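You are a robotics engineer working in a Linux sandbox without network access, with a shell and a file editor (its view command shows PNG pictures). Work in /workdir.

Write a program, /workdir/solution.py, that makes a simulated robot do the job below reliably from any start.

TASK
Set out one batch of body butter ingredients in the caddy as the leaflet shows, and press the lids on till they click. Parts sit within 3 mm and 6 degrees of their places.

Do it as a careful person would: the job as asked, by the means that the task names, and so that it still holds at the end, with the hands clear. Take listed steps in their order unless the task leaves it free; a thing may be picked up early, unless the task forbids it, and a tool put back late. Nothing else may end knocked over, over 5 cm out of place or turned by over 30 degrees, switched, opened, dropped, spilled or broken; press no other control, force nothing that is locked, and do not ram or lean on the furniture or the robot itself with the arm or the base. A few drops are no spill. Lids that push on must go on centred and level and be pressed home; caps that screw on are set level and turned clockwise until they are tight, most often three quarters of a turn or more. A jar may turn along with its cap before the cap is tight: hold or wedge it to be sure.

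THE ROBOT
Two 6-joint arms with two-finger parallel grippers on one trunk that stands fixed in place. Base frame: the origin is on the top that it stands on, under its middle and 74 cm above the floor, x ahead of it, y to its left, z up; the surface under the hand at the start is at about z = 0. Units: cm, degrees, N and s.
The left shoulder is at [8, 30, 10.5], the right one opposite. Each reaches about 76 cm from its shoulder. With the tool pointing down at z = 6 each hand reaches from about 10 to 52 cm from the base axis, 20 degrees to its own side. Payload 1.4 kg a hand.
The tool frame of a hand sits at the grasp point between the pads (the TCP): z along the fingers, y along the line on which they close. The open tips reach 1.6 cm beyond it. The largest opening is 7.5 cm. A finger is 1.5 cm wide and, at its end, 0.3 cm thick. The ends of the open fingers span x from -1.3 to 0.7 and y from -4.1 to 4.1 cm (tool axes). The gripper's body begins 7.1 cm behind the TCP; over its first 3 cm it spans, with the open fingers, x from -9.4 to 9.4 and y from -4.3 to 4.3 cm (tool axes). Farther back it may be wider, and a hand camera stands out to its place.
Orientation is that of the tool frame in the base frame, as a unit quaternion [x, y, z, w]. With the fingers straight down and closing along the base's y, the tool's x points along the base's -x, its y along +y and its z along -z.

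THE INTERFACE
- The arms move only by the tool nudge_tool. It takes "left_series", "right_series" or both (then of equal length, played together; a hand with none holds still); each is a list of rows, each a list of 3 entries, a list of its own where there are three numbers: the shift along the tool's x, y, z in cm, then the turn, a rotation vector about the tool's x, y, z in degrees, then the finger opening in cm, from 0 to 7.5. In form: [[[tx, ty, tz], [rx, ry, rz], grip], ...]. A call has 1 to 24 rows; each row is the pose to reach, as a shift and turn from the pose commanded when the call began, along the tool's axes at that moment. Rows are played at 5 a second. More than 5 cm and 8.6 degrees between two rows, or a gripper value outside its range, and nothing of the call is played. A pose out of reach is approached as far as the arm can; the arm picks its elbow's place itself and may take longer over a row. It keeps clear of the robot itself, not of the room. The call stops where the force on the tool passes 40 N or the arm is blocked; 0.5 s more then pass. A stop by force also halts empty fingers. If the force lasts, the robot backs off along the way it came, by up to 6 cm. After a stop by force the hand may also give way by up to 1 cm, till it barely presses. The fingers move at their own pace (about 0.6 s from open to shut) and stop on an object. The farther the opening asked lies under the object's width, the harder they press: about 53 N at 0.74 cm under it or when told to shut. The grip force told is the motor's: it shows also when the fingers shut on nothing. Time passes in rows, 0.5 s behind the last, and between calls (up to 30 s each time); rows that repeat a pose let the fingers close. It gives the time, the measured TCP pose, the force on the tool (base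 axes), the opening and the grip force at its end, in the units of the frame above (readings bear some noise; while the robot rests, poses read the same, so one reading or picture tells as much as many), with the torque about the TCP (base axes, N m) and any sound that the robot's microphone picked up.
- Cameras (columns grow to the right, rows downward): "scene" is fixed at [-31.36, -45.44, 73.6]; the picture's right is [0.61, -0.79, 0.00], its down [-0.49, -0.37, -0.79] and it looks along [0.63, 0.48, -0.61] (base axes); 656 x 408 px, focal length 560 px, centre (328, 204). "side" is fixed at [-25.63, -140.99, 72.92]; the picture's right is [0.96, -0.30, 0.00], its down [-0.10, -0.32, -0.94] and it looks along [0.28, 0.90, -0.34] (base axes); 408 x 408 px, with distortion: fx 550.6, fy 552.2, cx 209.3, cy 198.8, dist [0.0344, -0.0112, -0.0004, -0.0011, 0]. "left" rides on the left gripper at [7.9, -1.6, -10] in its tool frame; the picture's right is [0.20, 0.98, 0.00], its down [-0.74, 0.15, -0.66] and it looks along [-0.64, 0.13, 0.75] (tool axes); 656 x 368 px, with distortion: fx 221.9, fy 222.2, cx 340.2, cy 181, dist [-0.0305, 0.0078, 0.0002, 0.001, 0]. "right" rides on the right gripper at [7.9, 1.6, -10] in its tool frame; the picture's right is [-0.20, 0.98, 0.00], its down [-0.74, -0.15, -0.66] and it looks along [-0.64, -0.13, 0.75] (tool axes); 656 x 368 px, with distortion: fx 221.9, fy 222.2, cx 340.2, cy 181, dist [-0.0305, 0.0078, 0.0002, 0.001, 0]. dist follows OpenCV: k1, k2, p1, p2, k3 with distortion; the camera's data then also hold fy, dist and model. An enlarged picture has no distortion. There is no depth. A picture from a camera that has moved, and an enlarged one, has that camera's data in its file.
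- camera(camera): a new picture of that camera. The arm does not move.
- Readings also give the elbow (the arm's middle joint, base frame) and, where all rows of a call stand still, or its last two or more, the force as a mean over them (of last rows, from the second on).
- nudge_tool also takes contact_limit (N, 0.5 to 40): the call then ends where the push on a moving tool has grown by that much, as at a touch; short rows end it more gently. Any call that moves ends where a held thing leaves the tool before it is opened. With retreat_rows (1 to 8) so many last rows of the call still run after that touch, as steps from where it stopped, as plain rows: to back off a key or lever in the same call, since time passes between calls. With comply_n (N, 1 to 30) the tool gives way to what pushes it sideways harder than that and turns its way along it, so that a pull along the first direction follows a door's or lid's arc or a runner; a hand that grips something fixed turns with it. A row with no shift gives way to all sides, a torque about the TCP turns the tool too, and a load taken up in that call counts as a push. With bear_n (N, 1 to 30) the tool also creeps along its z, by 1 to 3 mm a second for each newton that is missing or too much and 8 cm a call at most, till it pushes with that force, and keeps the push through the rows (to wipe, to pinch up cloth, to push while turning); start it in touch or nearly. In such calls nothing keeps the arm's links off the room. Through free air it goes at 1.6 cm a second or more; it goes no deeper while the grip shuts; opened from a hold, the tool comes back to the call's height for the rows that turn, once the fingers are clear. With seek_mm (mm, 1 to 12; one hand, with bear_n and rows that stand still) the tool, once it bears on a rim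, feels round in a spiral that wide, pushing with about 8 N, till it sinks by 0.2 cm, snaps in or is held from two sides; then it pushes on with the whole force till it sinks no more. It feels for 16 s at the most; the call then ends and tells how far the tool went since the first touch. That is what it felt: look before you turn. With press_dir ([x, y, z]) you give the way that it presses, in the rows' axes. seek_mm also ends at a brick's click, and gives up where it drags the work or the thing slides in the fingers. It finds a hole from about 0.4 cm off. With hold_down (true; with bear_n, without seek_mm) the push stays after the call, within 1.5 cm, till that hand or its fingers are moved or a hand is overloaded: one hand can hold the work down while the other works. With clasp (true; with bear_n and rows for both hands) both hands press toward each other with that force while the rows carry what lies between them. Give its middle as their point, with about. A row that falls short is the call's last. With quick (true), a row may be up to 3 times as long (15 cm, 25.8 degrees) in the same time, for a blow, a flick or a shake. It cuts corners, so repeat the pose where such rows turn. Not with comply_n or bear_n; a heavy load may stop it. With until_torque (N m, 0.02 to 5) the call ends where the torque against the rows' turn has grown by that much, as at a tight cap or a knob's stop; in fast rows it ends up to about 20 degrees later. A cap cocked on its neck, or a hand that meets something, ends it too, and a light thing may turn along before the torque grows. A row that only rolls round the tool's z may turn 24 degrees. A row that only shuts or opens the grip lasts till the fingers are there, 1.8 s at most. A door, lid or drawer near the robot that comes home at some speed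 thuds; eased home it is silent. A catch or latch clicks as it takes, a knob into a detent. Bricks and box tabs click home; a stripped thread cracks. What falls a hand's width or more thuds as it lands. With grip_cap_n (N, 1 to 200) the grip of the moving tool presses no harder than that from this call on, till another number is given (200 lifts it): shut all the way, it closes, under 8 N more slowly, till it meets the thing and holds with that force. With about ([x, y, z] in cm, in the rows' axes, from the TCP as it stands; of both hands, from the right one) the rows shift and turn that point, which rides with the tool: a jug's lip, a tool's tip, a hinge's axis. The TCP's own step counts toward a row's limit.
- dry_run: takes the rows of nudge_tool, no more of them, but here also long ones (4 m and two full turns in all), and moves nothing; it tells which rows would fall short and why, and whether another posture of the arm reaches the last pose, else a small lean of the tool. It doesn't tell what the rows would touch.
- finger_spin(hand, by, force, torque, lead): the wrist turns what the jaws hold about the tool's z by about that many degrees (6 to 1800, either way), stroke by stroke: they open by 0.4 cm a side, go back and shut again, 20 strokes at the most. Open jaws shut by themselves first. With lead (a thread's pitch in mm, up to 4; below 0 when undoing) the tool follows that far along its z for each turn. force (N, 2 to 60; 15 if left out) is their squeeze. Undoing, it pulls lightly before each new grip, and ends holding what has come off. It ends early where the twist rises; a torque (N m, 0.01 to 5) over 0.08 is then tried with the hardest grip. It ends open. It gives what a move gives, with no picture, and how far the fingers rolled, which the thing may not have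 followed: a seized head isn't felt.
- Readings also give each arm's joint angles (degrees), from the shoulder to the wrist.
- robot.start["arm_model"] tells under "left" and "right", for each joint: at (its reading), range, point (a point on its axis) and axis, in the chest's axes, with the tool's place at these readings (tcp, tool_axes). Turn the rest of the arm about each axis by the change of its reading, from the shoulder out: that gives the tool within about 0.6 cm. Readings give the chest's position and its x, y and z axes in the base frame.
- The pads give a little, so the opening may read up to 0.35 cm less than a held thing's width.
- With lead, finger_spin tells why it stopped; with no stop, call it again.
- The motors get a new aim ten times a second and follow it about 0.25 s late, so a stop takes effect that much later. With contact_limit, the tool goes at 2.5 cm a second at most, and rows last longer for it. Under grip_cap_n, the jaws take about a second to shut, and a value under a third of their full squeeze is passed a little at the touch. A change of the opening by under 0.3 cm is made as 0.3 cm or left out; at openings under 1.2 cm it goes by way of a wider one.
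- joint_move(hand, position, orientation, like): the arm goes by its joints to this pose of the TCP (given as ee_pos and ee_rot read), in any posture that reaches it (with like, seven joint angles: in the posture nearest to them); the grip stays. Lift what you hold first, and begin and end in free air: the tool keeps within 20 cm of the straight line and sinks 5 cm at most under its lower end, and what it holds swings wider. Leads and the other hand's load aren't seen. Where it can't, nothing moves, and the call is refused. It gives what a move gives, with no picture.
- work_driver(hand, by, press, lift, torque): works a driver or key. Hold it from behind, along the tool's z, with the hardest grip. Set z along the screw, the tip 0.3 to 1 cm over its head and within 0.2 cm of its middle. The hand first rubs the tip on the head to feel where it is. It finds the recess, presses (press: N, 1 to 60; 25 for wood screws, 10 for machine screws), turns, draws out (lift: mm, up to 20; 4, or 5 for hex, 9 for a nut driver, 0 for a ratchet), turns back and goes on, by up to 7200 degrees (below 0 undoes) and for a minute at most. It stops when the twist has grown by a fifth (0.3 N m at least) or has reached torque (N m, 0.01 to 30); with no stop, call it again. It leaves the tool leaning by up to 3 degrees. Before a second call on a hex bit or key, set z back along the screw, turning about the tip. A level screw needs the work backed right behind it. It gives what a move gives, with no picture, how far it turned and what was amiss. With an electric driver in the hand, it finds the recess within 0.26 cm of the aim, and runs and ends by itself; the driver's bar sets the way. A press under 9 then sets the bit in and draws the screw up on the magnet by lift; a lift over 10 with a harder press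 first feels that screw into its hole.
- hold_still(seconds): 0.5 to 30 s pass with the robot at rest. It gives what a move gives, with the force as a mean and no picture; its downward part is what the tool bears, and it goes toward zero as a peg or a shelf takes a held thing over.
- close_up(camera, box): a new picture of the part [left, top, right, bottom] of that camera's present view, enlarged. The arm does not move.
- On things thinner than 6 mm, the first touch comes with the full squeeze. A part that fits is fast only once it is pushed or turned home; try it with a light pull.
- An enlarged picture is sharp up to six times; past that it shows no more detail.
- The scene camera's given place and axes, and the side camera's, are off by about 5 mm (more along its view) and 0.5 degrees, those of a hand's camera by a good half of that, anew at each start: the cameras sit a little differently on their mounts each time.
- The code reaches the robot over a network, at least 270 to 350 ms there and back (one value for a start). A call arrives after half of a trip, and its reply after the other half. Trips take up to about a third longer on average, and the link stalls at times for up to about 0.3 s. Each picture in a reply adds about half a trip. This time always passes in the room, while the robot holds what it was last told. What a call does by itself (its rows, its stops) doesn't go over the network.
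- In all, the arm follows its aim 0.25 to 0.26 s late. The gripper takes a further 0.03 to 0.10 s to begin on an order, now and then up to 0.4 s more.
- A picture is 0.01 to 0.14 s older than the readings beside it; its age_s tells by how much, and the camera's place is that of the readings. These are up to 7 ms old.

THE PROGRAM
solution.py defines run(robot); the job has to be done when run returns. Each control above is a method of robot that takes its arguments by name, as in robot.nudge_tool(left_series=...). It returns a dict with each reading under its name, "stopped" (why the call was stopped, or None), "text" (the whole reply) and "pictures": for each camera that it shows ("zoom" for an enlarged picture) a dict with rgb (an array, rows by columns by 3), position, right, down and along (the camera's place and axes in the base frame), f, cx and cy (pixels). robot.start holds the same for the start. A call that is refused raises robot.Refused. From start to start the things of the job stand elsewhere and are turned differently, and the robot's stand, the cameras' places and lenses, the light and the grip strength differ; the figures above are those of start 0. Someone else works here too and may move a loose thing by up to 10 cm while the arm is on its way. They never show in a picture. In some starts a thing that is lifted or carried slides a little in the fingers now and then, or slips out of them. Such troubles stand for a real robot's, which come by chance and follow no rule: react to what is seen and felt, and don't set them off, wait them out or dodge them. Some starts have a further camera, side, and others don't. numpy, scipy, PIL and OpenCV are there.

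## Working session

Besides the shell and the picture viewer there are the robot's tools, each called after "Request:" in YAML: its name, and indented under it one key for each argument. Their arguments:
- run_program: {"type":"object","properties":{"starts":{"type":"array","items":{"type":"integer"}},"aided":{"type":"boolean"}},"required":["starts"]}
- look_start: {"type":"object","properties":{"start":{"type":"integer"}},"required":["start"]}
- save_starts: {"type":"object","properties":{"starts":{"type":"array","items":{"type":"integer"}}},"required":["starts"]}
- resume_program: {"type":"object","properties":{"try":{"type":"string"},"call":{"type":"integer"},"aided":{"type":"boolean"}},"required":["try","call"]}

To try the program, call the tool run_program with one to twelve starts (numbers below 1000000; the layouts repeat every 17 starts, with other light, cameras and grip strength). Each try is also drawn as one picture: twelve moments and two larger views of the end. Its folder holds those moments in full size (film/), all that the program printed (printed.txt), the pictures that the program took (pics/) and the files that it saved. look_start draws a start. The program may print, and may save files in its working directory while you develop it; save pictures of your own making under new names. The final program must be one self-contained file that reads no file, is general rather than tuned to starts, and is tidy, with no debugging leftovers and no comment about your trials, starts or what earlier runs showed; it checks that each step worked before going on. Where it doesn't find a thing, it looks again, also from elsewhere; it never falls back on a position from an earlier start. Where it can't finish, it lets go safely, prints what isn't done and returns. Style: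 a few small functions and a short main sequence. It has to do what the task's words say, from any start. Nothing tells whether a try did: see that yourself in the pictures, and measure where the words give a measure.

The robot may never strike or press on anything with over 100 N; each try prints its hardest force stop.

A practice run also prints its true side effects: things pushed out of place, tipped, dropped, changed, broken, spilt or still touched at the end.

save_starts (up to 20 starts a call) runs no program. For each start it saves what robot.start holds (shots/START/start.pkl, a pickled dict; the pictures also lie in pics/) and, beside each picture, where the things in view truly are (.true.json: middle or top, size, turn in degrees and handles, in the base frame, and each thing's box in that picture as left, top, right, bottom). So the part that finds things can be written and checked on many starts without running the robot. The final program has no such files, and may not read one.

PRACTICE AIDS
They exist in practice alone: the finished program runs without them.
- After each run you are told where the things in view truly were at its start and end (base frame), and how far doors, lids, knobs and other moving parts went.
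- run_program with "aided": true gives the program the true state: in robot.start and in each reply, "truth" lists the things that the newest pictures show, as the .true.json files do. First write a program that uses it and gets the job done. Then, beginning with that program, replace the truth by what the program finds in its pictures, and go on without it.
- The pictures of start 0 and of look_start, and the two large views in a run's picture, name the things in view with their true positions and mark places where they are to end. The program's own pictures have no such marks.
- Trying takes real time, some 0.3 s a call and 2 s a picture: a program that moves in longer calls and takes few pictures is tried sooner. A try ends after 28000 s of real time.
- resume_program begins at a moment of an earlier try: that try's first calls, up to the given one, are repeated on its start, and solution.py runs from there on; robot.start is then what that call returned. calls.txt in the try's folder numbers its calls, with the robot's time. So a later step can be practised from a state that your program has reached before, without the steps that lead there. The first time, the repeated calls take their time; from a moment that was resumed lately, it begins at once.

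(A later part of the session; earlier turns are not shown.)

```bash
cd /workdir/dev; cat src/e_room.py src/f_parts.py
```

```text
def solid(T, height, radius=0.0, half=(0, 0), margin=0.0):
    """An upright cylinder or box on the pose T, grown all round by the margin."""
    return np.r_[np.linalg.inv(T)[:3].ravel(), height, radius, half, margin]


def clearance(solids, balls):
    """The least gap between any of the solids and any of the balls (x, y, z, radius)."""
    frames, sizes = solids[:, :12].reshape(-1, 3, 4), solids[:, 12:, None]
    local = frames[:, :, :3] @ balls[:, :3].T + frames[:, :, 3:]
    side = np.linalg.norm(np.maximum(np.abs(local[:, :2]) - sizes[:, 2:4], 0), axis=1) - sizes[:, 1]
    up = np.maximum(-local[:, 2], local[:, 2] - sizes[:, 0])
    return (np.hypot(np.maximum(side, 0), np.maximum(up, 0)) - sizes[:, 4] - balls[:, 3]).min()


def carry_balls(T, balls):
    return np.c_[carry(T, balls[:, :3]), balls[:, 3]]


def hand_balls(arm, opening):
    """Balls that cover the hand with a margin, in the tool's axes."""
    balls = [(*(a + share * (b - a)), 0.2 + 0.3 * share) for finger in hand_pieces(opening)[:2] for a, b in zip(*finger)
             for share in (0, 0.1, 0.2, 0.35, 0.5, 0.75, 1)]
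    balls += [(x, y, -7.4, 1.9) for x in (-8, -4.4, -0.8) for y in (-3.2, 0, 3.2)]
    balls += [(-4.4, 0, z, 3.8) for z in (-11, -14, -17)]
    lens = arm.camera[:3, 3]
    return np.array(balls + [(2, lens[1] / 3, -10.5, 1.7), (5, lens[1] * 2 / 3, -11, 1.7), (*(lens + [0.3, 0, -0.8]), 2.3)])


def guard_balls(arm, opening):
    """The hand as coarsely as the robot takes it when it keeps clear of itself."""
    h, y = opening / 2, arm.camera[1, 3]
    half = np.array([(0.1, h + 1.3, 1.1, 1), (0.3, h + 1.4, -2.6, 1.2), (-3.9, h + 2.2, -1.9, 0.7), (-0.5, 5, -6, 2.3), (-7.2, 4.2, -7, 3.2)])
    return np.vstack([half, half * [1, -1, 1, 1], (8.8, 1.25 * y, -11.2, 1.9), (5.3, y / 2, -11.6, 1.6), (-6.4, 0, -13, 3.9)])


def wrist_balls(arm, q, tool):
    """Balls that cover the wrist's motors."""
    wrist = pose(carry(tool, arm.chain.cross), turn(q[0] * UP) @ turn([0, q[1:4].sum() - np.pi, 0]))
    return carry_balls(wrist, np.array([(6.5, 0, 0.3, 4.5), (5, 0, 5, 4.0), (0, 0, 7.4, 5.0)]))


def arm_solids(arm, q):
    """An arm's foot, shoulder and upper arm, with the margin that the robot keeps."""
    shoulder = pose(arm.chain.base, turn(q[0] * UP)) @ pose([arm.chain.links[0], 0, 0], turn([0, q[1], 0]))
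    return [solid(pose([*arm.chain.base[:2], 4.4]), 0, 0, (1.3, 8), 2.6), solid(shoulder @ pose([-0.6, 0, 0.6]), 0, margin=5.15),
            solid(shoulder @ pose([0.6, 0, 2]), 24, 0, (0.65, 1.4), 2.1)]


TRUNK = [solid(pose(), 3.2, margin=4.7), solid(pose(), 8.4, margin=3), solid(pose([0, 0, 8], turn([0, -0.33, 0])), 60, margin=2)]

# Heights count from a part's middle. hold: where the pads take it. Its edges show as rings (radius, height,
# and the way that the hiding end face looks: 1 up, -1 down, 0 for glass) and as walls (radius, from, to).
Shape = namedtuple("Shape", "radius height hold squeeze lean rings walls")
POT = Shape(2.3, 3.8, 1.0, 20, 60, ((2.3, 1.9, 0), (2.06, 1.9, 0), (2.3, -1.53, 0), (2.3, -1.78, -1)), ((2.3, -1.8, 1.9),))
DISC = Shape(1.8, 1.5, 0.75, 5, 30, ((1.79, 0.65, 1), (1.79, -0.65, -1)), ((1.79, -0.65, 0.65),))
LID = Shape(2.6, 1.3, 0.5, 30, 40, ((2.6, 0.65, 1), (2.6, -0.57, -1)), ((2.6, -0.6, 0.65),))
VIAL = Shape(1.45, 7.0, 0.3, 20, 60, ((1.0, 3.5, 1), (1.07, 1.7, -1), (1.45, -3.35, -1)), ((1.08, 1.7, 3.5), (1.45, -3.4, 0.5)))
Kind = namedtuple("Kind", "shape colour stock")
KINDS = {"pot": Kind(POT, None, 3), "lid": Kind(LID, (158, 163, 170), 3),
         "beeswax": Kind(DISC, (200, 141, 66), 1), "shea butter": Kind(DISC, (229, 215, 88), 2),
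         "coconut oil": Kind(DISC, (228, 232, 229), 2), "cocoa butter": Kind(DISC, (102, 74, 58), 2),
         "lavender": Kind(VIAL, (42, 53, 92), 1), "tea tree": Kind(VIAL, (38, 67, 46), 1), "clove": Kind(VIAL, (51, 48, 38), 1)}


def lacks(kind, parts):
    return sum(part.kind == kind for part in parts) < KINDS[kind].stock


class Part:
    """A round thing. Its pose T has the origin in its middle and z along its axis."""

    def __init__(self, kind, T, score=1.0):
        self.kind, self.shape, self.T, self.score = kind, KINDS[kind].shape, T, score

    @property
    def middle(self):
        return self.T[:3, 3]

    def rims(self):
        return carry(self.T, np.vstack([self.shape.radius * RING + end * self.shape.height * UP for end in (-0.5, 0.5)]))

    def moved(self, T):
        return Part(self.kind, T @ self.T, self.score)

    def solid(self):
        return solid(self.T @ pose(-self.shape.height / 2 * UP), self.shape.height, self.shape.radius + 0.2)

    def balls(self):
        reach = max(0, self.shape.height / 2 - 0.7)
        return np.array([(0, 0, z, self.shape.radius + 0.3) for z in (-reach, 0, reach)])

    def touches(self, other):
        return clearance(self.solid()[None], carry_balls(other.T, other.balls())) < -1.0


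class Room:
    """What is known of the bench. Seated parts have their poses in the caddy's axes."""

    def __init__(self, arms, caddy, board, leaflet):
        self.arms, self.caddy, self.board, self.leaflet = arms, caddy, board, leaflet
        self.loose, self.seated, self.failures, self.unsure = [], [], [], None

    def other(self, arm):
        return self.arms[arm is self.arms[0]]

    def add_seated(self, part):
        self.seated.append(part)
        self.unsure = None
        for arm in self.arms:
            arm.clicks = 0

    def floor(self, xy):
        """The height of what things stand on there."""
        return np.where(inside([CADDY], xy, self.caddy), CADDY_TOP, BOARD_TOP * inside([BOARD], xy, self.board))

    def under(self, goal):
        """What is seated at the goal's well already, from the bottom up."""
        return [part for part in self.seated if np.linalg.norm(part.middle[:2] - goal.middle[:2]) < 1]

    def grounded(self, part):
        """The part, raised as far as it seems to be sunk into the top under it."""
        rims = part.rims()
        floor = np.minimum(BOARD_TOP, self.floor(rims[:, :2] + 0.6 * unit(part.middle[:2] - rims[:, :2])))
        return part.moved(pose(max(0, (floor - rims[:, 2]).max()) * UP))

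    def settled(self, part):
        """The part as it comes to rest when it is let go."""
        return part if part.T[2, 2] < 0.7 else self.grounded(Part(part.kind, pose(part.middle * [1, 1, 0])))

    def tops(self):
        return np.array([solid(pose(-5 * UP), 5, 200), solid(self.board, BOARD_TOP, 0, BOARD[1::2]),
                         solid(self.caddy @ pose(-2.5 * UP), 2.5, 0, CADDY[1::2])])

    def things(self, but=()):
        """The leaflet and the parts, as solids."""
        parts = [part for part in self.loose if part not in but] + [part.moved(self.caddy) for part in self.seated if part not in but]
        leaflet = solid(self.leaflet @ pose(R=turn([0, 0.6, 0])) @ pose([3.5, 0, 0]), 33, 0, (3, 22))
        return np.array([leaflet] + [part.solid() for part in parts])


class Space:
    """The room that one hand has, with the fingers so wide and some parts left out, while the other arm is parked."""

    def __init__(self, room, arm, opening, but=(), load=None):
        other = room.other(arm)
        parked = mirrored(other, PARKED)
        self.arm, self.balls, self.guard = arm, hand_balls(arm, opening), guard_balls(arm, opening)
        if load:
            self.balls = np.vstack([self.balls, carry_balls(load.T, load.balls())])
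        self.tops, self.things = room.tops(), room.things(but)
        self.body = np.array([*TRUNK, *arm_solids(other, parked), solid(other.forward(parked) @ pose([-2, 0, -28]), 30, 11)])

    def own_gap(self, q):
        """How far the hand is from the rest of the robot."""
        tool = self.arm.chain.forward(q)
        hand = carry_balls(tool, self.guard)
        return min(clearance(np.array(arm_solids(self.arm, q)), hand), clearance(self.body, np.vstack([hand, wrist_balls(self.arm, q, tool)])))

    def gap(self, q):
        """How far the hand is from the robot and the things."""
        tool = self.arm.forward(q)
        return min(self.own_gap(q), clearance(self.things, np.vstack([carry_balls(tool, self.balls), wrist_balls(self.arm, q, tool)])))

    def headroom(self, tool):
        """How far the hand is from the bench, the board and the caddy."""
        return clearance(self.tops, carry_balls(tool, self.balls))

    def lowest(self, q):
        return (carry(self.arm.forward(q), self.balls[:, :3])[:, 2] - self.balls[:, 3]).min()
RANDOM = np.random.default_rng(0)
CHANCE = 0.15  # the share of an outline that meets edges where there is no such thing


@lru_cache
def curves(shape, count):
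    """Radius, height, angle (a multiple of the grazing one, plus a rest) and face of the points of an outline."""
    s, one = np.linspace(-1, 1, count), np.ones(count)
    rings = [(r * one, z * one, *arc) for r, z, face in shape.rings for arc in ((s, 0 * s, 0 * s), (-s, np.pi * (1 + s), face * one))]
    walls = [(r * one, np.linspace(z0, z1, count), side * one, 0 * s, 0 * s) for r, z0, z1 in shape.walls for side in (-1, 1)]
    return np.array(rings + walls, np.float32).transpose(1, 0, 2)


def outlines(view, shape, middles, axes, count):
    """For many poses, the curves of the shape's outline as complex pixels, and which of the curves show."""
    r, z, grazing, rest, face = curves(shape, count)
    middles, axes = ((v @ view.T[:3, :3]).astype(np.float32) for v in (middles - view.T[:3, 3], axes))
    above = -(middles * axes).sum(1, keepdims=True)
    front = -middles - above * axes
    around = np.arccos(np.minimum(1, r[:, :1] / np.linalg.norm(front, axis=1)[:, None, None])) * grazing + rest
    frames = np.array([middles, unit(front), np.cross(axes, unit(front)), axes]).transpose(2, 0, 1)[..., None, None]
    cos, sin = r * np.cos(around), r * np.sin(around)
    x, y, depth = (middle + cos * ahead + sin * aside + z * axis for middle, ahead, aside, axis in frames)
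    return (x + 1j * y) * (view.f / np.maximum(depth, 1)) + complex(*view.centre), face[:, 0] * (above - z[:, 0]) >= 0


def agreement(view, shape, middles, axes, blur, count):
    """For many poses, the share of the outline that lies along edges; blur is what counts as near, in cm."""
    uv, shows = outlines(view, shape, middles, axes, count)
    along, uv = uv[..., 2:] - uv[..., :-2] + 1e-6, uv[..., 1:-1]
    distance, cos, sin = np.moveaxis(sample(view.edges, np.stack([uv.real, uv.imag], 3)), 3, 0)
    doubled, near = along / along.conj(), np.maximum(1, blur * view.scale(middles))[:, None, None]
    value = np.maximum(0, cos * doubled.real + sin * doubled.imag) ** 2 / (1 + (distance / near) ** 2)
    length = np.abs(along) * shows[..., None]
    rareness = 1 - (doubled.conj() * np.average(doubled, (1, 2), length, keepdims=True)).real  # straight lines count less
    return np.average(np.nan_to_num(value, nan=CHANCE), (1, 2), length * rareness)


def evolve(views, shape, T, spread, blurs, size, count):
    """Searches round the pose T; spread is that of the shift and of the axis, in T's axes. Gives score and pose."""
    tries = np.vstack([np.zeros(5), RANDOM.normal(size=(4 * size, 5))])
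    for blur in blurs:
        shifts, axes = tries[:, :3] * spread[:3], unit(np.c_[tries[:, 3:] * spread[3:], np.ones(len(tries))])
        scores = np.mean([agreement(view, shape, carry(T, shifts), axes @ T[:3, :3].T, blur, count) for view in views], 0)
        order = np.argsort(0.004 * (tries ** 2).sum(1) - scores)[:size // 4]
        a, b, c = tries[RANDOM.choice(order, (3, size))]
        tries = np.vstack([tries[order], a + 0.6 * (b - c) + 0.1 * blur * RANDOM.normal(size=a.shape)])
    return scores[order[0]], T @ standing(shifts[order[0]], axes[order[0]])


def locate(view, shape, T, spread):
    """Score and pose of a thing in an enlarged view."""
    return max((evolve([view], shape, T, spread, np.geomspace(0.3, 0.025, 22), 120, 14) for _ in range(4)), key=lambda found: found[0])


def colour_of(views, shape, T):
    """The colour of a vial's glass below and above its label, or of another part's top."""
    colours = []
    for view in views:
        front = RING[np.argsort(RING @ carry(np.linalg.inv(T), view.T[:3, 3]))[-4:]]
        points = [1.4 * front + z * UP for z in (-2.8, -2.3, 0.5)] if shape is VIAL else [r * RING + shape.height / 2 * UP for r in (0.5, 1.1)]
        colours.extend(view.colours(carry(T, np.vstack(points))))
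    return np.ma.median(np.ma.masked_invalid(colours), 0).filled(0)


def kind_of(views, shape, T):
    """How oddly coloured the thing is for the likeliest kind of that shape, and that kind."""
    if shape is POT:
        return 0, "pot"
    seen = np.log(colour_of(views, shape, T) + 5)
    gaps = {kind: seen - np.log(np.add(colour, 5)) for kind, (its, colour, _) in KINDS.items() if its is shape}
    return min((np.hypot(np.std(gap) / 0.06, np.mean(gap) / 0.3), kind) for kind, gap in gaps.items())


def rests(room, shape):
    """Sets of middles and axes in which the shape can rest: upright or tipped over the board's edge, and lying."""
    grid = GRID[::2, ::2]
    floor = room.floor(grid)
    reach = np.min([np.linalg.norm(grid - arm.chain.base[:2], axis=2) for arm in room.arms], 0)
    free = (reach < 62) & (grid[..., 0] > 0) & (floor < CADDY_TOP) & ~inside([(-shape.radius, 99, -21, 21)], grid, room.leaflet)
    slope = np.dstack(np.gradient(cv2.GaussianBlur(np.minimum(floor, BOARD_TOP), (0, 0), 1.3)))
    edge = free & (np.linalg.norm(slope, axis=2) > 0.025)
    places, level = np.dstack([grid, floor])[free], np.zeros((free.sum(), 3))
    tipped = np.c_[grid[edge], np.full(edge.sum(), 0.75)], unit(np.c_[-unit(slope[edge]), np.full(edge.sum(), shape.radius / 0.85)])
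    yield np.vstack([places, tipped[0]]) + shape.height / 2 * UP, np.vstack([level + UP, tipped[1]])
    if shape.height > shape.radius:
        yield np.vstack([places + shape.radius * UP] * len(RING)), np.vstack([level + heading for heading in RING])


def likely_poses(views, shape, middles, axes):
    """Those of the given poses that agree best with the views, well apart."""
    total, seen = np.zeros((2, len(middles)))
    for view in views:
        worth = view.worth(middles)
        which = np.nonzero(worth)[0]
        for some in (which[k:k + 4000] for k in range(0, len(which), 4000)):
            total[some] += worth[some] * agreement(view, shape, middles[some], axes[some], 0.4, 6)
        seen += worth
    scores = (total + CHANCE / 2) / (seen + 0.5)
    for _ in range(20):
        best = scores.argmax()
        if scores[best] > 0.22:
            yield standing(middles[best], axes[best])
        scores[np.linalg.norm(middles[:, :2] - middles[best, :2], axis=1) < 2.5] = 0


def find_parts(room, views):
    """The loose parts that these views show."""
    found, kept = [], []
    for shape in (POT, LID, DISC, VIAL):
        for T in (T for poses in rests(room, shape) for T in likely_poses(views, shape, *poses)):
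            worth = np.array([view.worth(carry(T, 2.5 * np.vstack([np.eye(3), -np.eye(3)]))).mean() for view in views])
            near = [views[k] for k in np.argsort(-worth)[:6] if worth[k] > worth.max() / 3]
            score, T = evolve(near, shape, T, (0.4, 0.4, 0.3, 0.15, 0.15), np.geomspace(0.3, 0.1, 12), 80, 8)
            odd, kind = kind_of(near[:4], shape, T)
            found.append(Part(kind, T, score - 0.05 * max(0, odd - 1.5) - 0.15 / len(near)))
    for part in sorted(found, key=lambda part: -part.score):
        if part.score > (0.235 if lacks(part.kind, kept + room.seated) else 0.35) and not any(part.touches(other) for other in kept):
            kept.append(room.grounded(part))
    return kept
```

```bash
cd /workdir/dev; cat src/g_plan.py src/h_survey.py
```

```text
RISE = 4.0  # the straight way down to a grasp or a seat
TRAVEL = 10.0  # the height that the hand and its load keep on their way
READY = np.radians([0, -15, 105, 76, 90, 0])
RIM = 2.5  # of a seated pot, over the caddy's top
Stance = namedtuple("Stance", "cost tool")
Plan = namedtuple("Plan", "cost arm lean held part goal spot", defaults=[None] * 6)
NO_STANCE, NO_PLAN = Stance(np.inf, None), Plan(np.inf)
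cost_of = attrgetter("cost")


def slack(arm, T):
    """Degrees that the joints have left at the tool pose T; below zero where it is out of reach."""
    q = np.array([arm.inverse(T), arm.chain.inverse(T)])
    stretch = (q[:, 2].min() + arm.chain.crook) / 2 - 0.1
    return np.degrees(min(stretch, np.min(q - arm.chain.limits[0]), np.min(arm.chain.limits[1] - q)))


def held_at(height, lean, short=0.0):
    """A part's pose in the tool's axes: the pads at that height, so far short of its axis, and leaning to it by so many degrees."""
    R = turn([0, -np.radians(lean), 0]) @ DOWN
    return np.linalg.inv(pose([-short * np.sign(lean), 0, height] - 0.9 * R[:, 2], R))


def stance(space, held, T, like=None):
    """The best tool pose that has the held part at T, of all turns about its axis; like is an earlier choice to keep to."""
    arm, best, ease = space.arm, NO_STANCE, 0 if like is None else 0.3
    for yaw in np.radians(np.arange(0, 360, 10)):
        tool = T @ pose(R=turn(yaw * UP)) @ np.linalg.inv(held)
        spare = -1 if tool[2, 2] > -0.45 or slack(arm, tool) < 1 else min(slack(arm, tool), slack(arm, above(tool, RISE)))
        if spare < 2 - 3 * ease:
            continue
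        q = arm.inverse(tool)
        cost = 6 / spare + q[5] ** 2 * 0.3 + (q[4] - np.pi / 2) ** 2 + 6 * tool[2, 1] ** 2 + 2 * (1 + tool[2, 2])
        cost += 0 if like is None else 6 * twist(tool, like)
        if cost > best.cost or space.headroom(tool) < -0.15:
            continue
        gap = ease + min(space.gap(arm.inverse(above(tool, rise))) for rise in (0, RISE / 2, RISE))
        if gap > 0 and cost + 0.5 / (gap + 0.15) < best.cost:
            best = Stance(cost + 0.5 / (gap + 0.15), tool)
    return best


def mouth(goal):
    """How far above its seat a part is when its foot enters the well or meets the pot's rim."""
    return goal.shape.height / 2 + RIM * (goal.shape in (DISC, LID)) - goal.middle[2]


def drop(goal):
    """How far above its seat a part is let go."""
    return max(0, mouth(goal) - 0.55) if goal.shape is DISC else 0


def take_stance(room, arm, held, part, like=None):
    return stance(Space(room, arm, 2 * part.shape.radius + 1.6, [part]), held, part.T, like)


def seat_stance(room, arm, held, goal, leaving=None, like=None):
    space = Space(room, arm, 2 * goal.shape.radius + 1.0, [leaving, *room.under(goal)])
    return stance(space, held, room.caddy @ pose(drop(goal) * UP) @ goal.T, like)


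def spot_stance(room, arm, held, spot, leaving=None):
    return stance(Space(room, arm, 2 * spot.shape.radius + 1.0, [leaving]), held, pose(0.4 * UP) @ spot.T)


def press_stance(room, goal):
    """The arm and the tool pose that have the shut fingertips most upright on the middle of the part."""
    ways = [(arm, lean, stance(Space(room, arm, 0, room.under(goal)), held_at(goal.shape.height / 2 + 0.7, lean), room.caddy @ goal.T))
            for arm in room.arms for lean in range(0, 35, 5)]
    arm, _, best = min(ways, key=lambda way: way[2].cost + way[1] / 10)
    return arm, best.tool


def grips(room, part):
    """The ways to take the part, best first. Shallow grips come in where room is tight; what has failed before costs more."""
    found, failed = [], [old for old in room.failures if distance(old.part.T, part.T) < 2]
    arms = [arm for arm in room.arms if np.linalg.norm(part.middle - arm.chain.base) < 66]
    for short, step in ((0, 10), (0.5, 5), (0.9, 5)):
        for arm, lean in product(arms, range(-90, 91, step)):
            held, doubt = held_at(part.shape.hold, lean, short), 2 * short + 20 * max(0, 0.35 - part.score)
            doubt += sum(1 + 3 * (old.arm is arm and old.lean == lean) for old in failed)
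            found.append(Plan(take_stance(room, arm, held, part).cost + doubt, arm, lean, held, part))
        if any(grip.cost < 4 for grip in found):
            break
    return sorted((grip for grip in found if grip.cost < np.inf), key=cost_of)


def direct_plan(room, ways, goal):
    """The best of the ways to take a part that brings it to the goal in that one grip."""
    best = NO_PLAN
    for grip in ways:
        if grip.part.kind == goal.kind and abs(grip.lean) <= goal.shape.lean and grip.cost + 0.5 < best.cost:
            cost = grip.cost + seat_stance(room, grip.arm, grip.held, goal, grip.part).cost
            best = min(best, grip._replace(cost=cost, goal=goal), key=cost_of)
    return best


def free_spots(room, part):
    """Poses on the board, roomy and near ones first, in which the part can be let go: upright, or tipped as it is."""
    places = carry(room.board, [(u, v, BOARD_TOP) for u in range(-10, 11, 5) for v in range(-27, 28, 6)])
    others = np.vstack([room.tops()[2:], room.things([part])])
    gaps = np.array([clearance(others, np.array([(x, y, 2.5, part.shape.radius)])) for x, y, _ in places])
    tilt = np.arccos(part.T[2, 2])
    axes = [UP] + [turn(heading * UP) @ turn([0, tilt, 0]) @ UP for heading in np.radians(np.arange(0, 360, 45)) if tilt > 0.15]
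    for k in np.argsort(np.linalg.norm(places - part.middle, axis=1) / 10 - np.minimum(gaps, 6)):
        for axis in axes if gaps[k] > 2.5 else []:
            yield room.grounded(Part(part.kind, standing(places[k], axis)))


def relay_plan(room, ways, goal):
    """The best way to bring a part to a free spot from which a new grip takes it to the goal."""
    def by_way_of(grip, spot):
        return grip._replace(cost=grip.cost + spot_stance(room, grip.arm, grip.held, spot, grip.part).cost, spot=spot)

    found = []
    for spot in free_spots(room, ways[0].part):
        plan = min((by_way_of(grip, spot) for grip in ways[:6]), key=cost_of)
        if plan.cost < np.inf:
            found.append(plan._replace(cost=plan.cost + direct_plan(room, grips(room, room.settled(spot)), goal).cost))
        if sum(plan.cost < np.inf for plan in found) >= 8:
            break
    return min(found, key=cost_of, default=NO_PLAN)


def next_plan(room, goals):
    """Shares the loose parts out among the goals, and gives the easiest of these moves."""
    ways = [grips(room, part) for part in room.loose if any(part.kind == goal.kind for goal in goals)]
    pairs = [[(direct_plan(room, way, goal), way, goal) for way in ways if way] for goal in goals]
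    costs = np.array([[min(plan.cost, 12 + way[0].cost + 99 * (way[0].part.kind != goal.kind)) for plan, way, goal in row] for row in pairs])
    for row, column in sorted(zip(*linear_sum_assignment(costs)), key=lambda at: costs[at]):
        plan, way, goal = pairs[row][column]
        if plan.cost > costs[row, column] < 99:
            plan = min(plan, relay_plan(room, way, goal), key=cost_of)
        if plan.cost < np.inf:
            return plan
    return NO_PLAN


def lifted(space, q, height):
    """Joints that have the hand at that height: further out where the arm is in its own way, leaning where its reach asks."""
    arm, outward = space.arm, np.array([np.cos(q[0]), np.sin(q[0]), 0])
    rise, room_needed = max(0, height - space.lowest(q)), min(1, space.own_gap(q))
    for out, lean in product((0, 3, 6, 9), np.radians(np.arange(0, 60, 3))):
        T = nudged(arm.forward(q), np.r_[rise * UP + out * outward, lean * np.cross(outward, UP)])
        if slack(arm, T) > 1 and all(space.own_gap(step) > room_needed - 0.01 for step in np.linspace(arm.inverse(T), q, 4)[:3]):
            return arm.inverse(T)
    return np.clip(q - [0, rise / 45, 0, 0, 0, 0], *arm.chain.limits)


def way_over(space, q):
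    """The least gap and the corners of the roomiest way up and across till the tool is over its pose at q."""
    best = (-np.inf, None)
    for extra in (0, 3, 7):
        first, last = (lifted(space, end, TRAVEL + extra) for end in (space.arm.q, q))
        drawn_in = np.r_[(first[0] + last[0]) / 2, READY[1:]]
        for corners in ([first, last], [first, drawn_in, last]):
            gap = min(space.gap(step) for a, b in zip(corners, corners[1:]) for step in np.linspace(a, b, 12))
            if gap > best[0] + 0.2:
                best = gap, corners
            if best[0] > 0.95:
                return best
    return best
# Joint angles of the left arm from which it sees the bench; the right arm's are mirrored.
LOOKOUTS = np.radians([(10, 15, 78, 82, 90, 0), (40, -20, 113, 78, 90, 0), (0, -20, 113, 78, 90, 0), (-35, 18, 74, 82, 90, 0),
                       (-50, -20, 113, 78, 90, 0), (-55, -15, 108, 82, 95, 80), (-60, -20, 113, 80, 85, -90), (15, -15, 108, 82, 85, -80)])
PARKED = np.radians([45, -30, 120, 78, 90, 0])


def mirrored(arm, q):
    return q if arm.side == "left" else q * [-1, 1, 1, 1, -1, -1] + [0, 0, 0, 0, np.pi, 0]


def pictures_all_round(arm, scatter):
    shots, arm.grip = [], OPEN
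    for q in LOOKOUTS:
        arm.follow([mirrored(arm, q) + scatter * RANDOM.uniform(-1, 1, 6) * [1, 0, 0, 0, 1, 3]])
        shots.append(arm.snap())
    arm.follow([mirrored(arm, PARKED)])
    return shots


def first_survey(arms):
    """Calibrates both arms against the caddy; gives the room as they see it, or None if the caddy does not show."""
    sightings, caddy = [], None
    for scatter in (0, 0.06, 0.12):
        shots = {arm: pictures_all_round(arm, scatter) for arm in arms}
        for arm in arms:
            balance_colours(arm, [shot[0] for shot in shots[arm]])
            calibrate_camera(arm, [shot[0] for shot in shots[arm]])
            for shot in shots[arm][3:] + shots[arm][:3]:
                view = arm.view(*shot)
                if (found := find_caddy(view, caddy)) is not None:
                    caddy = found
                    sightings.append((arm, shot[1], np.linalg.inv(view.T) @ found))
        if all(any(sighting[0] is arm for sighting in sightings) for arm in arms):
            break
    if caddy is None:
        return None
    caddy = calibrate_arms(arms, sightings, caddy)
    views = [arm.view(*shot) for arm in arms for shot in shots[arm]]
    room = Room(arms, caddy, *find_board_and_leaflet(views))
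    room.loose = find_parts(room, views)
    return room


def survey_again(room):
    """Looks for the caddy and the loose parts anew, from somewhat different places."""
    views = [arm.view(*shot) for arm in room.arms for shot in pictures_all_round(arm, 0.06)]
    caddies = [caddy for view in views for caddy in [find_caddy(view, room.caddy)] if caddy is not None]
    if caddies:
        room.caddy = levelled(np.median(caddies, 0))
    room.loose = find_parts(room, views)
```

```bash
cd /workdir/dev; cat src/i_skills.py src/j_main.py; cat hooks.py; cat runlib.py; cat tr.sh
```

```text
def travel(room, arm, q):
    """Goes up and across till the hand is high over its pose at q."""
    space = Space(room, arm, max(arm.grip, arm.opening), load=arm.load)
    check(arm.follow(way_over(space, q)[1]), "the arm was stopped on its way")


def park(room, arm):
    if np.abs(arm.q - mirrored(arm, PARKED)).max() > 0.05:
        travel(room, arm, mirrored(arm, PARKED))


def go_to_look(room, arm, tool):
    """Goes to where the hand points at the tool pose from a safe height."""
    check(tool is not None, "there is no room for the hand")
    park(room, room.other(arm))
    travel(room, arm, arm.inverse(tool @ pose([0, 0, -8])))


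def approach(room, arm, tool, height):
    """Comes down from above till the hand is so high over the tool pose."""
    check(tool is not None, "there is no room for the hand")
    travel(room, arm, arm.inverse(above(tool, height)))
    check(lower(arm, above(tool, height), 2) < 1, "something is in the way")


def lower(arm, tool, pace=0.5, force=10):
    """Goes gently to the tool pose, once more if friction feels like a touch; gives by how much it fell short."""
    if not arm.line(tool, pace, contact_limit=force) and distance(arm.tool, tool) > 0.4:
        arm.line(tool, pace, contact_limit=force)
    return distance(arm.tool, tool)


def rise(arm):
    return arm.line(above(arm.tool, RISE))


def let_go(arm, shape):
    arm.fingers(2 * shape.radius + 1.0)
    arm.load = None
    check(rise(arm), "the hand was stopped as it rose")


def sight(arm, part, spread):
    """The part as an enlarged view shows it near where it is expected."""
    view = arm.look(part.middle, np.hypot(part.shape.radius, part.shape.height / 2) + 0.5 + 1.5 * spread[0])
    score, T = locate(view, part.shape, part.T, spread)
    return Part(kind_of([view], part.shape, T)[1], T, score)


def holds(arm):
    return abs(arm.opening + 0.1 - 2 * arm.load.shape.radius) < 0.4


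def see_load(arm):
    """Measures how the load sits between the pads, where it can only slide and swing."""
    check(holds(arm), f"the {arm.load.kind} is not in the hand")
    axis = arm.load.T[:3, 2]
    between = pose(arm.load.middle * [1, 0, 1], turn([0, np.arctan2(axis[0], axis[2]), 0]))
    seen = sight(arm, Part(arm.load.kind, arm.tool @ between), (0.4, 0.06, 0.4, 0.15, 0.02))
    check(seen.score > 0.25, f"the {arm.load.kind} sits oddly in the hand")
    arm.load.T = np.linalg.inv(arm.tool) @ seen.T


def see_caddy(room, arm):
    """The caddy's pose as the hand's camera shows it now."""
    view = arm.look()
    for part in [part.moved(room.caddy) for part in room.seated] + ([arm.load.moved(arm.tool)] if arm.load else []):
        view.hide(part.rims())
    caddy, share, seen = fit(view, caddy_outline, room.caddy, (0.5, 0.015), (0.8, 0.5, 0.3, 0.15, 0.1))
    if share < 0.65:
        caddy = find_caddy(view, room.caddy)
    check(caddy is not None and seen > 0.08, "the caddy is not where it was")
    room.caddy = levelled(caddy)
    return caddy


def see_seated(room, arm, part, spread):
    """The part as it is seen in the caddy, in the caddy's axes."""
    caddy = see_caddy(room, arm)
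    seen = sight(arm, part.moved(caddy), spread)
    check(seen.score > 0.25, f"the {part.kind} is not in its place")
    return Part(part.kind, np.linalg.inv(caddy) @ seen.T, seen.score)


def pick(room, arm, part, held):
    tool = take_stance(room, arm, held, part).tool
    arm.grip = 2 * part.shape.radius + 1.6
    go_to_look(room, arm, tool)
    seen = sight(arm, part, (0.6, 0.6, 0.4, 0.2, 0.2))
    check(seen.score > 0.35 and seen.kind == part.kind, f"the {part.kind} is not where it was")
    part.T = room.grounded(seen).T
    tool, height = take_stance(room, arm, held, part, tool).tool, 2.5 + 2 * (part.shape is VIAL) * part.T[2, 2]
    approach(room, arm, tool, height)
    seen = sight(arm, part, (0.4, 0.4, 0.4, 0.1, 0.1))
    check(seen.score > 0.35, f"the {part.kind} is not where it was")
    tool = pose(seen.middle - part.middle) @ tool
    arm.settle(above(tool, height), 0.15)
    check(lower(arm, tool) < 0.6, f"the fingers do not get round the {part.kind}")
    arm.fingers(0, grip_cap_n=part.shape.squeeze)
    arm.load = Part(part.kind, np.linalg.inv(arm.tool) @ seen.T)
    room.loose.remove(part)
    check(holds(arm) and rise(arm), f"the {part.kind} did not come along")
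    see_load(arm)


def set_aside(room, arm, spots):
    """Puts the load down on the first of the spots that the hand can get at."""
    stances = ((spot, spot_stance(room, arm, arm.load.T, spot).tool) for spot in spots)
    spot, tool = next(((spot, tool) for spot, tool in stances if tool is not None), (None, None))
    approach(room, arm, tool, 1.5)
    lower(arm, above(tool, -0.6), force=6)
    let_go(arm, spot.shape)
    room.loose.append(room.settled(spot))


def align(room, arm, goal):
    """Brings the load level and just over its way in, by sight; gives the tool pose that has it seated."""
    for _ in range(4):
        seat = see_caddy(room, arm) @ goal.T
        see_load(arm)
        load = np.linalg.inv(seat) @ arm.tool @ arm.load.T
        tool = seat @ np.linalg.inv(standing(load[:3, 3], load[:3, 2])) @ np.linalg.inv(seat) @ arm.tool
        arm.settle(pose((mouth(goal) + 0.5) * seat[:3, 2]) @ tool, 0.06)
        if np.hypot(*load[:2, 3]) < 0.25 and angle(load[:3, 2], UP) < 4:
            return tool
    raise Trouble(f"the {goal.kind} does not come over its place")


def insert(room, arm, goal):
    """Lowers the load into its place; False where it catches on the rim."""
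    tool = align(room, arm, goal)
    arm.line(pose((drop(goal) or -0.2) * UP) @ tool, 0.3, contact_limit=10)
    return arm.tool[2, 3] - tool[2, 3] < drop(goal) + 0.35


def seat(room, arm, goal):
    """Carries the load to the goal and leaves it there."""
    tool, room.unsure = None, goal
    for _ in range(5):
        tool = seat_stance(room, arm, arm.load.T, goal, like=tool).tool
        go_to_look(room, arm, tool)
        if goal.shape in (DISC, LID):
            pot = room.under(goal)[0]
            goal.middle[:2] = pot.middle[:2] = see_seated(room, arm, pot, (0.15, 0.15, 0.08, 0.01, 0.01)).middle[:2]
        else:
            see_caddy(room, arm)
        see_load(arm)
        approach(room, arm, seat_stance(room, arm, arm.load.T, goal, like=tool).tool, mouth(goal) - drop(goal) + 1.0)
        if insert(room, arm, goal):
            return let_go(arm, goal.shape)
        check(rise(arm), "the hand was stopped as it rose")
    raise Trouble(f"the {goal.kind} does not go in")


def press(room, goal):
    """Pushes on the part's middle with the shut fingers: hard on a lid, on a disc only till it lies flat. Gives the arm."""
    arm, tool = press_stance(room, goal)
    arm.grip, planned = 0, room.caddy
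    park(room, room.other(arm))
    approach(room, arm, tool, 3)
    tool = see_caddy(room, arm) @ np.linalg.inv(planned) @ tool
    arm.settle(above(tool, 3), 0.15)
    lower(arm, above(tool, 0.4), force=6)
    if goal.shape is LID:
        arm.bear(30)
    else:
        rise(arm)
    let_go(arm, goal.shape)
    return arm


def finish(room, arm, goal):
    """Makes sure that the part sits right and a lid has clicked. One that pressing does not help is loose again."""
    for presses in range(4):
        room.unsure = None
        seen = see_seated(room, arm, goal, (0.3, 0.3, 0.3, 0.12, 0.12))
        room.unsure = goal
        right = seen.score > 0.35 and distance(seen.T, goal.T) < 0.6 and angle(seen.T[:3, 2], UP) < 7
        if any(arm.clicks for arm in room.arms) if goal.shape is LID else right:
            return room.add_seated(goal)
        if presses == 3 or not (goal.shape is DISC or right):
            break
        arm = press(room, goal)
    check(goal.shape is not DISC, f"the {goal.kind} does not lie flat")
    room.loose.append(seen.moved(room.caddy))
MOVES = 24  # the most that are tried


def leaflet_steps():
    """The leaflet's steps in their order, each with the parts that it seats, in the caddy's axes."""
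    def at(kind, u, v, z):
        return Part(kind, pose([u, v, z]))

    wells = (-8.2, 0, 8.2)
    discs = [("beeswax", -8.2, 0), ("shea butter", 0, 0), ("shea butter", 0, 1), ("coconut oil", 8.2, 0), ("coconut oil", 8.2, 1)]
    return [[at("pot", u, 3.6, 0.6) for u in wells], *([at(kind, u, 3.6, layer * DISC.height - 0.1)] for kind, u, layer in discs),
            [at("lid", u, 3.6, 2.3) for u in wells], [at("lavender", -9.5, -4.2, 2.2), at("tea tree", 9.5, -4.2, 2.2)]]


def move_one(room, goals):
    """Brings a part to one of the goals, or to a spot from which it can get there."""
    plan = next_plan(room, goals)
    check(plan.arm, f"no {goals[0].kind} is in reach")
    room.failures.append(plan)
    pick(room, plan.arm, plan.part, plan.held)
    if plan.goal:
        seat(room, plan.arm, plan.goal)
        finish(room, plan.arm, plan.goal)
    else:
        set_aside(room, plan.arm, chain([plan.spot], free_spots(room, plan.spot)))
    room.failures.pop()


def look_for_lost(room):
    """Looks whether a part that went missing on its way lies in its place."""
    if room.unsure and lacks(room.unsure.kind, room.loose + room.seated):
        arm, tool = press_stance(room, room.unsure)
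        arm.grip = OPEN
        go_to_look(room, arm, tool)
        finish(room, arm, room.unsure)


def clear_hands(room):
    """Puts down what the hands still hold and parks them."""
    for arm in sorted(room.arms, key=lambda arm: -np.abs(arm.q - mirrored(arm, PARKED)).max()):
        with suppress(Trouble):
            if arm.load and holds(arm):
                set_aside(room, arm, free_spots(room, arm.load.moved(arm.tool)))
        with suppress(Trouble):
            if arm.load:
                let_go(arm, arm.load.shape)
        with suppress(Trouble):
            park(room, arm)


def set_out(room, steps):
    """Works through the steps in their order, and looks anew after each mishap."""
    for _ in range(MOVES):
        goals = next(filter(None, ([goal for goal in step if goal not in room.seated] for step in steps)), None)
        if not goals:
            return
        try:
            move_one(room, goals)
        except Trouble as trouble:
            print(f"Looking again, as {trouble}.")
            clear_hands(room)
            survey_again(room)
            with suppress(Trouble):
                look_for_lost(room)


def run(robot):
    steps, room = leaflet_steps(), first_survey([Arm(robot, "left"), Arm(robot, "right")])
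    if room is None:
        return print("Nothing is done: the caddy was not found.")
    set_out(room, steps)
    clear_hands(room)
    left = [goal.kind for step in steps for goal in step if goal not in room.seated]
    print("Not in the caddy: " + ", ".join(left) if left else "The batch is set out and the lids have clicked.")


# ---- dev hooks
import pickle, traceback, time
np.set_printoptions(suppress=True, linewidth=220, precision=2)
_LOG = open("log.txt", "w", buffering=1); _REC = []; _S = dict(n=0, reply={}, truth=[], t=0)
_NAMES={'small glass pot':'pot','pot lid':'lid','beeswax disc':'beeswax','shea butter disc':'shea butter','coconut oil disc':'coconut oil','cocoa butter disc':'cocoa butter','lavender vial':'lavender','tea tree vial':'tea tree','clove vial':'clove'}
def log(*a): print(f"[{_S['n']} {_S['t']:.0f}s]", *a, file=_LOG)
class _Proxy:
    def __init__(s, r): s.r = r; s.start = r.start; s.Refused = r.Refused
    def __getattr__(s, k):
        def f(**kw):
            _S["n"] += 1
            try: rep = getattr(s.r, k)(**kw)
            except s.Refused as e: log("REFUSED", k, e); raise
            _S["t"] = rep.get("time_s", _S["t"]); _S["reply"] = rep
            if rep.get("truth") is not None: _S["truth"] = rep["truth"]
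            odd = [l for l in rep.get("text", "").split("\n") if l.startswith("heard") or "short" in l]
            if rep.get("stopped") or odd or "bear_n" in kw:
                side = "left" if "left_series" in kw else "right"
                log("  !", k, {a: b for a, b in kw.items() if "series" not in a}, "stopped:", (rep.get("stopped") or "").replace("the force on the tool changed by as much as was asked; the commanded pose now lies on the row's line, as far along as the tool got", "touch"), odd, rep.get(side + "_force"), rep.get(side + "_ee_pos"), rep.get(side + "_opening"))
            return rep
        return f
_view0 = Arm.view
def _view(self, picture, q, opening):
    v = _view0(self, picture, q, opening)
    v.rec = dict(n=picture.get("n"), f=picture["f"], cx=picture["cx"], cy=picture["cy"], T=v.T, gain=self.gain, tool=self.forward(q), opening=opening, side=self.side, truth=picture.get("truth"))
    _S["view"] = v.rec
    return v
Arm.view = _view
_snap0 = Arm.snap
def _snap(self, *a):
    s = _snap0(self, *a); _S["n"] < 3 and log("close_up keys", list(_S["reply"])); s[0]["n"] = _S["n"]; s[0]["truth"] = _S["truth"]; return s
Arm.snap = _snap
def _err(p):
    T = [t for t in _S["truth"] if _NAMES.get(t["name"]) == p.kind]
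    if not T: return ""
    t = min(T, key=lambda t: np.linalg.norm(p.middle - t["centre"])); return f"err {p.middle - t['centre']} tilt {angle(p.T[:3,2],UP):.0f}/{t.get('tilt')}"
_sight0 = sight
def sight(arm, part, spread, *a):
    p = _sight0(arm, part, spread, *a); who = traceback.extract_stack()[-2].name
    _REC.append(dict(what=who, view=_S["view"], kind=part.kind, T0=part.T, spread=spread, T=p.T, score=p.score))
    log(f"   sight/{who} {p.kind} {p.score:.2f}", p.middle, "moved", p.middle - part.middle, f"{angle(p.T[:3,2],part.T[:3,2]):.0f}deg", _err(p)); return p
_fit0 = fit
def fit(view, outline, T, *a):
    r = _fit0(view, outline, T, *a); who = traceback.extract_stack()[-2].name
    if who != "find_caddy":
        _REC.append(dict(what="caddy", view=view.rec, T0=T, T=r[0], score=r[1]))
        log(f"   caddy share {r[1]:.2f} seen {r[2]:.2f}", r[0][:3, 3], f"yaw {np.degrees(yaw_of(r[0])):.1f} tilt {angle(r[0][:3,2],UP):.1f}")
    return r
_fp0 = find_parts
def find_parts(room, views):
    P = _fp0(room, views)
    _REC.append(dict(what="survey", views=[v.rec for v in views], caddy=room.caddy, board=room.board, leaflet=room.leaflet, seated=[(p.kind, p.T) for p in room.seated], parts=[(p.kind, p.T, p.score) for p in P], arms=[(a.offsets, a.shift, a.camera, a.gain) for a in room.arms]))
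    log("survey caddy", room.caddy[:2, 3], "; ".join(f"{p.kind} {p.score:.2f} {p.middle.round(1)} {angle(p.T[:3,2],UP):.0f}" for p in P)); return P
_np0 = next_plan
def next_plan(room, goals):
    p = _np0(room, goals)
    if p.arm: log(f"PLAN {p.part.kind} {p.part.middle} {p.arm.side} lean {p.lean} cost {p.cost:.1f} ->", p.goal.middle if p.goal else ("spot", p.spot.middle, p.spot.T[:3, 2]))
    return p
_check0 = check
def check(c, m):
    if not c: log("TROUBLE", m)
    _check0(c, m)
def _trace(name):
    f = globals()[name]
    def g(*a, **k):
        r = f(*a, **k); arm = next(x for x in a if isinstance(x, Arm))
        log(f"  {name} done", arm.tool[:3, 3], "open", arm.opening, r if isinstance(r, (float, bool)) else ""); return r
    globals()[name] = g
for _n in ("lower", "pick", "align", "insert", "let_go"): _trace(_n)
_play0 = Arm.play
def _play(self, joints, **o):
    q, lag = self.q, self.lag; ok = _play0(self, joints, **o); r = _S["reply"]
    _REC.append(dict(what="play", n=_S["n"], side=self.side, q0=q, lag0=lag, joints=np.array(joints), q=self.q, lag=self.lag, o=o, stopped=r["stopped"], force=r[self.side + "_force"], who=[f.name for f in traceback.extract_stack()][-6:-1]))
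    return ok
Arm.play = _play
_settle0 = Arm.settle
def _settle(self, tool, within):
    n = _S["n"]; _settle0(self, tool, within); log(f"   settle {_S['n'] - n} calls", self.tool[:3, 3] - tool[:3, 3])
Arm.settle = _settle
_press0 = press
def press(room, goal):
    a = _press0(room, goal); log("  press done", a.side, f"lean {angle(-a.tool[:3,2],UP):.0f}", a.clicks); return a
_run0 = run
def run(robot):
    t = time.time()
    try:
        P = _Proxy(robot); _run0(P)
        if robot.start.get("truth") is not None:
            for cam in ("scene", "side"):
                with suppress(Exception): _REC.append(dict(what="end", truth=robot.camera(camera=cam)["truth"], first=robot.start["truth"]))
    except Exception: log(traceback.format_exc()); raise
    finally: pickle.dump(_REC, open("rec.pkl", "wb")); log(f"END real {time.time()-t:.0f}s cpu {time.process_time():.0f}s")
from core import *
def recs(run): 
    d=glob.glob(f'/workdir/runs/{run}*')[0];R=pickle.load(open(d+'/rec.pkl','rb'))
    for r in R:
        r['dir']=d
        for v in r.get('views',[])+([r['view']] if 'view' in r else []):v['dir']=d
    return R
@lru_cache
def picfiles(d): return dict(zip([int(l.split()[0]) for l in open(d+'/calls.txt') if 'close_up' in l],sorted(glob.glob(d+'/pics/*zoom.png'),key=lambda f:int(f.split('/')[-1].split('_')[0]))))
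def pic(v): return dict(rgb=cv2.imread(picfiles(v['dir'])[v['n']])[:,:,::-1].copy(),f=v['f'],cx=v['cx'],cy=v['cy'])
def view_of(v):
    V=View(pic(v),v['T'],v['gain'])
    for piece in hand_pieces(v['opening']):V.hide(carry(v['tool'],piece))
    return V
#!/bin/bash
# usage: tr.sh run-glob [lines before]
for d in /workdir/runs/$1*; do echo "== $(basename $d) $(tail -1 $d/log.txt)"; grep -B${2:-3} -E 'TROUBLE|Traceback' $d/log.txt | grep -v '^--' | cut -c1-${3:-230}; done
```

```bash
cd /workdir/runs; for s in 170 171 174 185; do echo == $s; cat 018_start$s/printed.txt; tail -1 018_start$s/log.txt; done; head -3 018_start171/log.txt | cut -c1-600; ls 018_start171; grep -n "PLAN lid" 018_start171/log.txt
```

```text
== 170
Looking again, as the pot is not where it was.
Looking again, as the hand was stopped as it rose.
Looking again, as no shea butter is in reach.
Looking again, as no shea butter is in reach.
Looking again, as no shea butter is in reach.
The batch is set out and the lids have clicked.
[762 1366s] END real 1053s cpu 89s
== 171
The batch is set out and the lids have clicked.
[553 925s] END real 796s cpu 40s
== 174
Looking again, as the pot is not where it was.
Looking again, as there is no room for the hand.
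Looking again, as the arm was stopped on its way.
Looking again, as the arm was stopped on its way.
Looking again, as there is no room for the hand.
Looking again, as the tea tree does not come over its place.
The batch is set out and the lids have clicked.
[909 1682s] END real 1329s cpu 115s
== 185
Looking again, as the fingers do not get round the coconut oil.
The batch is set out and the lids have clicked.
[627 1050s] END real 894s cpu 56s
[2 2s] close_up keys ['stopped', 'text', '0.97 times; it has an f, cx and cy of its own', 'truth', 'pictures']
[36 69s] survey caddy [35.57 -0.95] cocoa butter 0.59 [44.2 26.6  1.8] 2; beeswax 0.57 [28.9 16.3  1.9] 5; shea butter 0.57 [29.  26.6  1.8] 3; coconut oil 0.56 [15.4 18.6  1.4] 23; tea tree 0.55 [25.3 -0.   4.5] 0; coconut oil 0.55 [36.6 28.2  1.8] 3; cocoa butter 0.55 [36.6 19.1  1.8] 1; shea butter 0.52 [44.2 19.   1.8] 3; lid 0.52 [ 39.4 -31.3   1.8] 2; pot 0.49 [ 15.7 -22.5   2.7] 28; clove 0.49 [21.6  7.5  4.6] 1; lid 0.46 [ 24.5 -31.4   1.7] 2; pot 0.45 [ 33.6 -20.6   2.9] 1; pot 0.44 [ 42.8 -20.5   2.9] 1; lid 0.42 [ 49.2 -31.2   1.5] 21; lavender 0.39 [ 17.2 -12.8   4.5] 0
[36 69s] PLAN pot [ 33.65 -20.56   2.93] right lean 20 cost 0.9 -> [0.  3.6 0.6]
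calls.txt
film
film.png
log.txt
pics
printed.txt
rec.pkl
solution.py
172:[300 511s] PLAN lid [ 39.38 -31.28   1.75] right lean 20 cost 1.0 -> [0.  3.6 2.3]
210:[354 593s] PLAN lid [ 24.53 -31.38   1.72] right lean 10 cost 1.1 -> [8.2 3.6 2.3]
242:[407 677s] PLAN lid [ 49.18 -31.21   1.53] right lean 30 cost 1.6 -> [-8.2  3.6  2.3]
```

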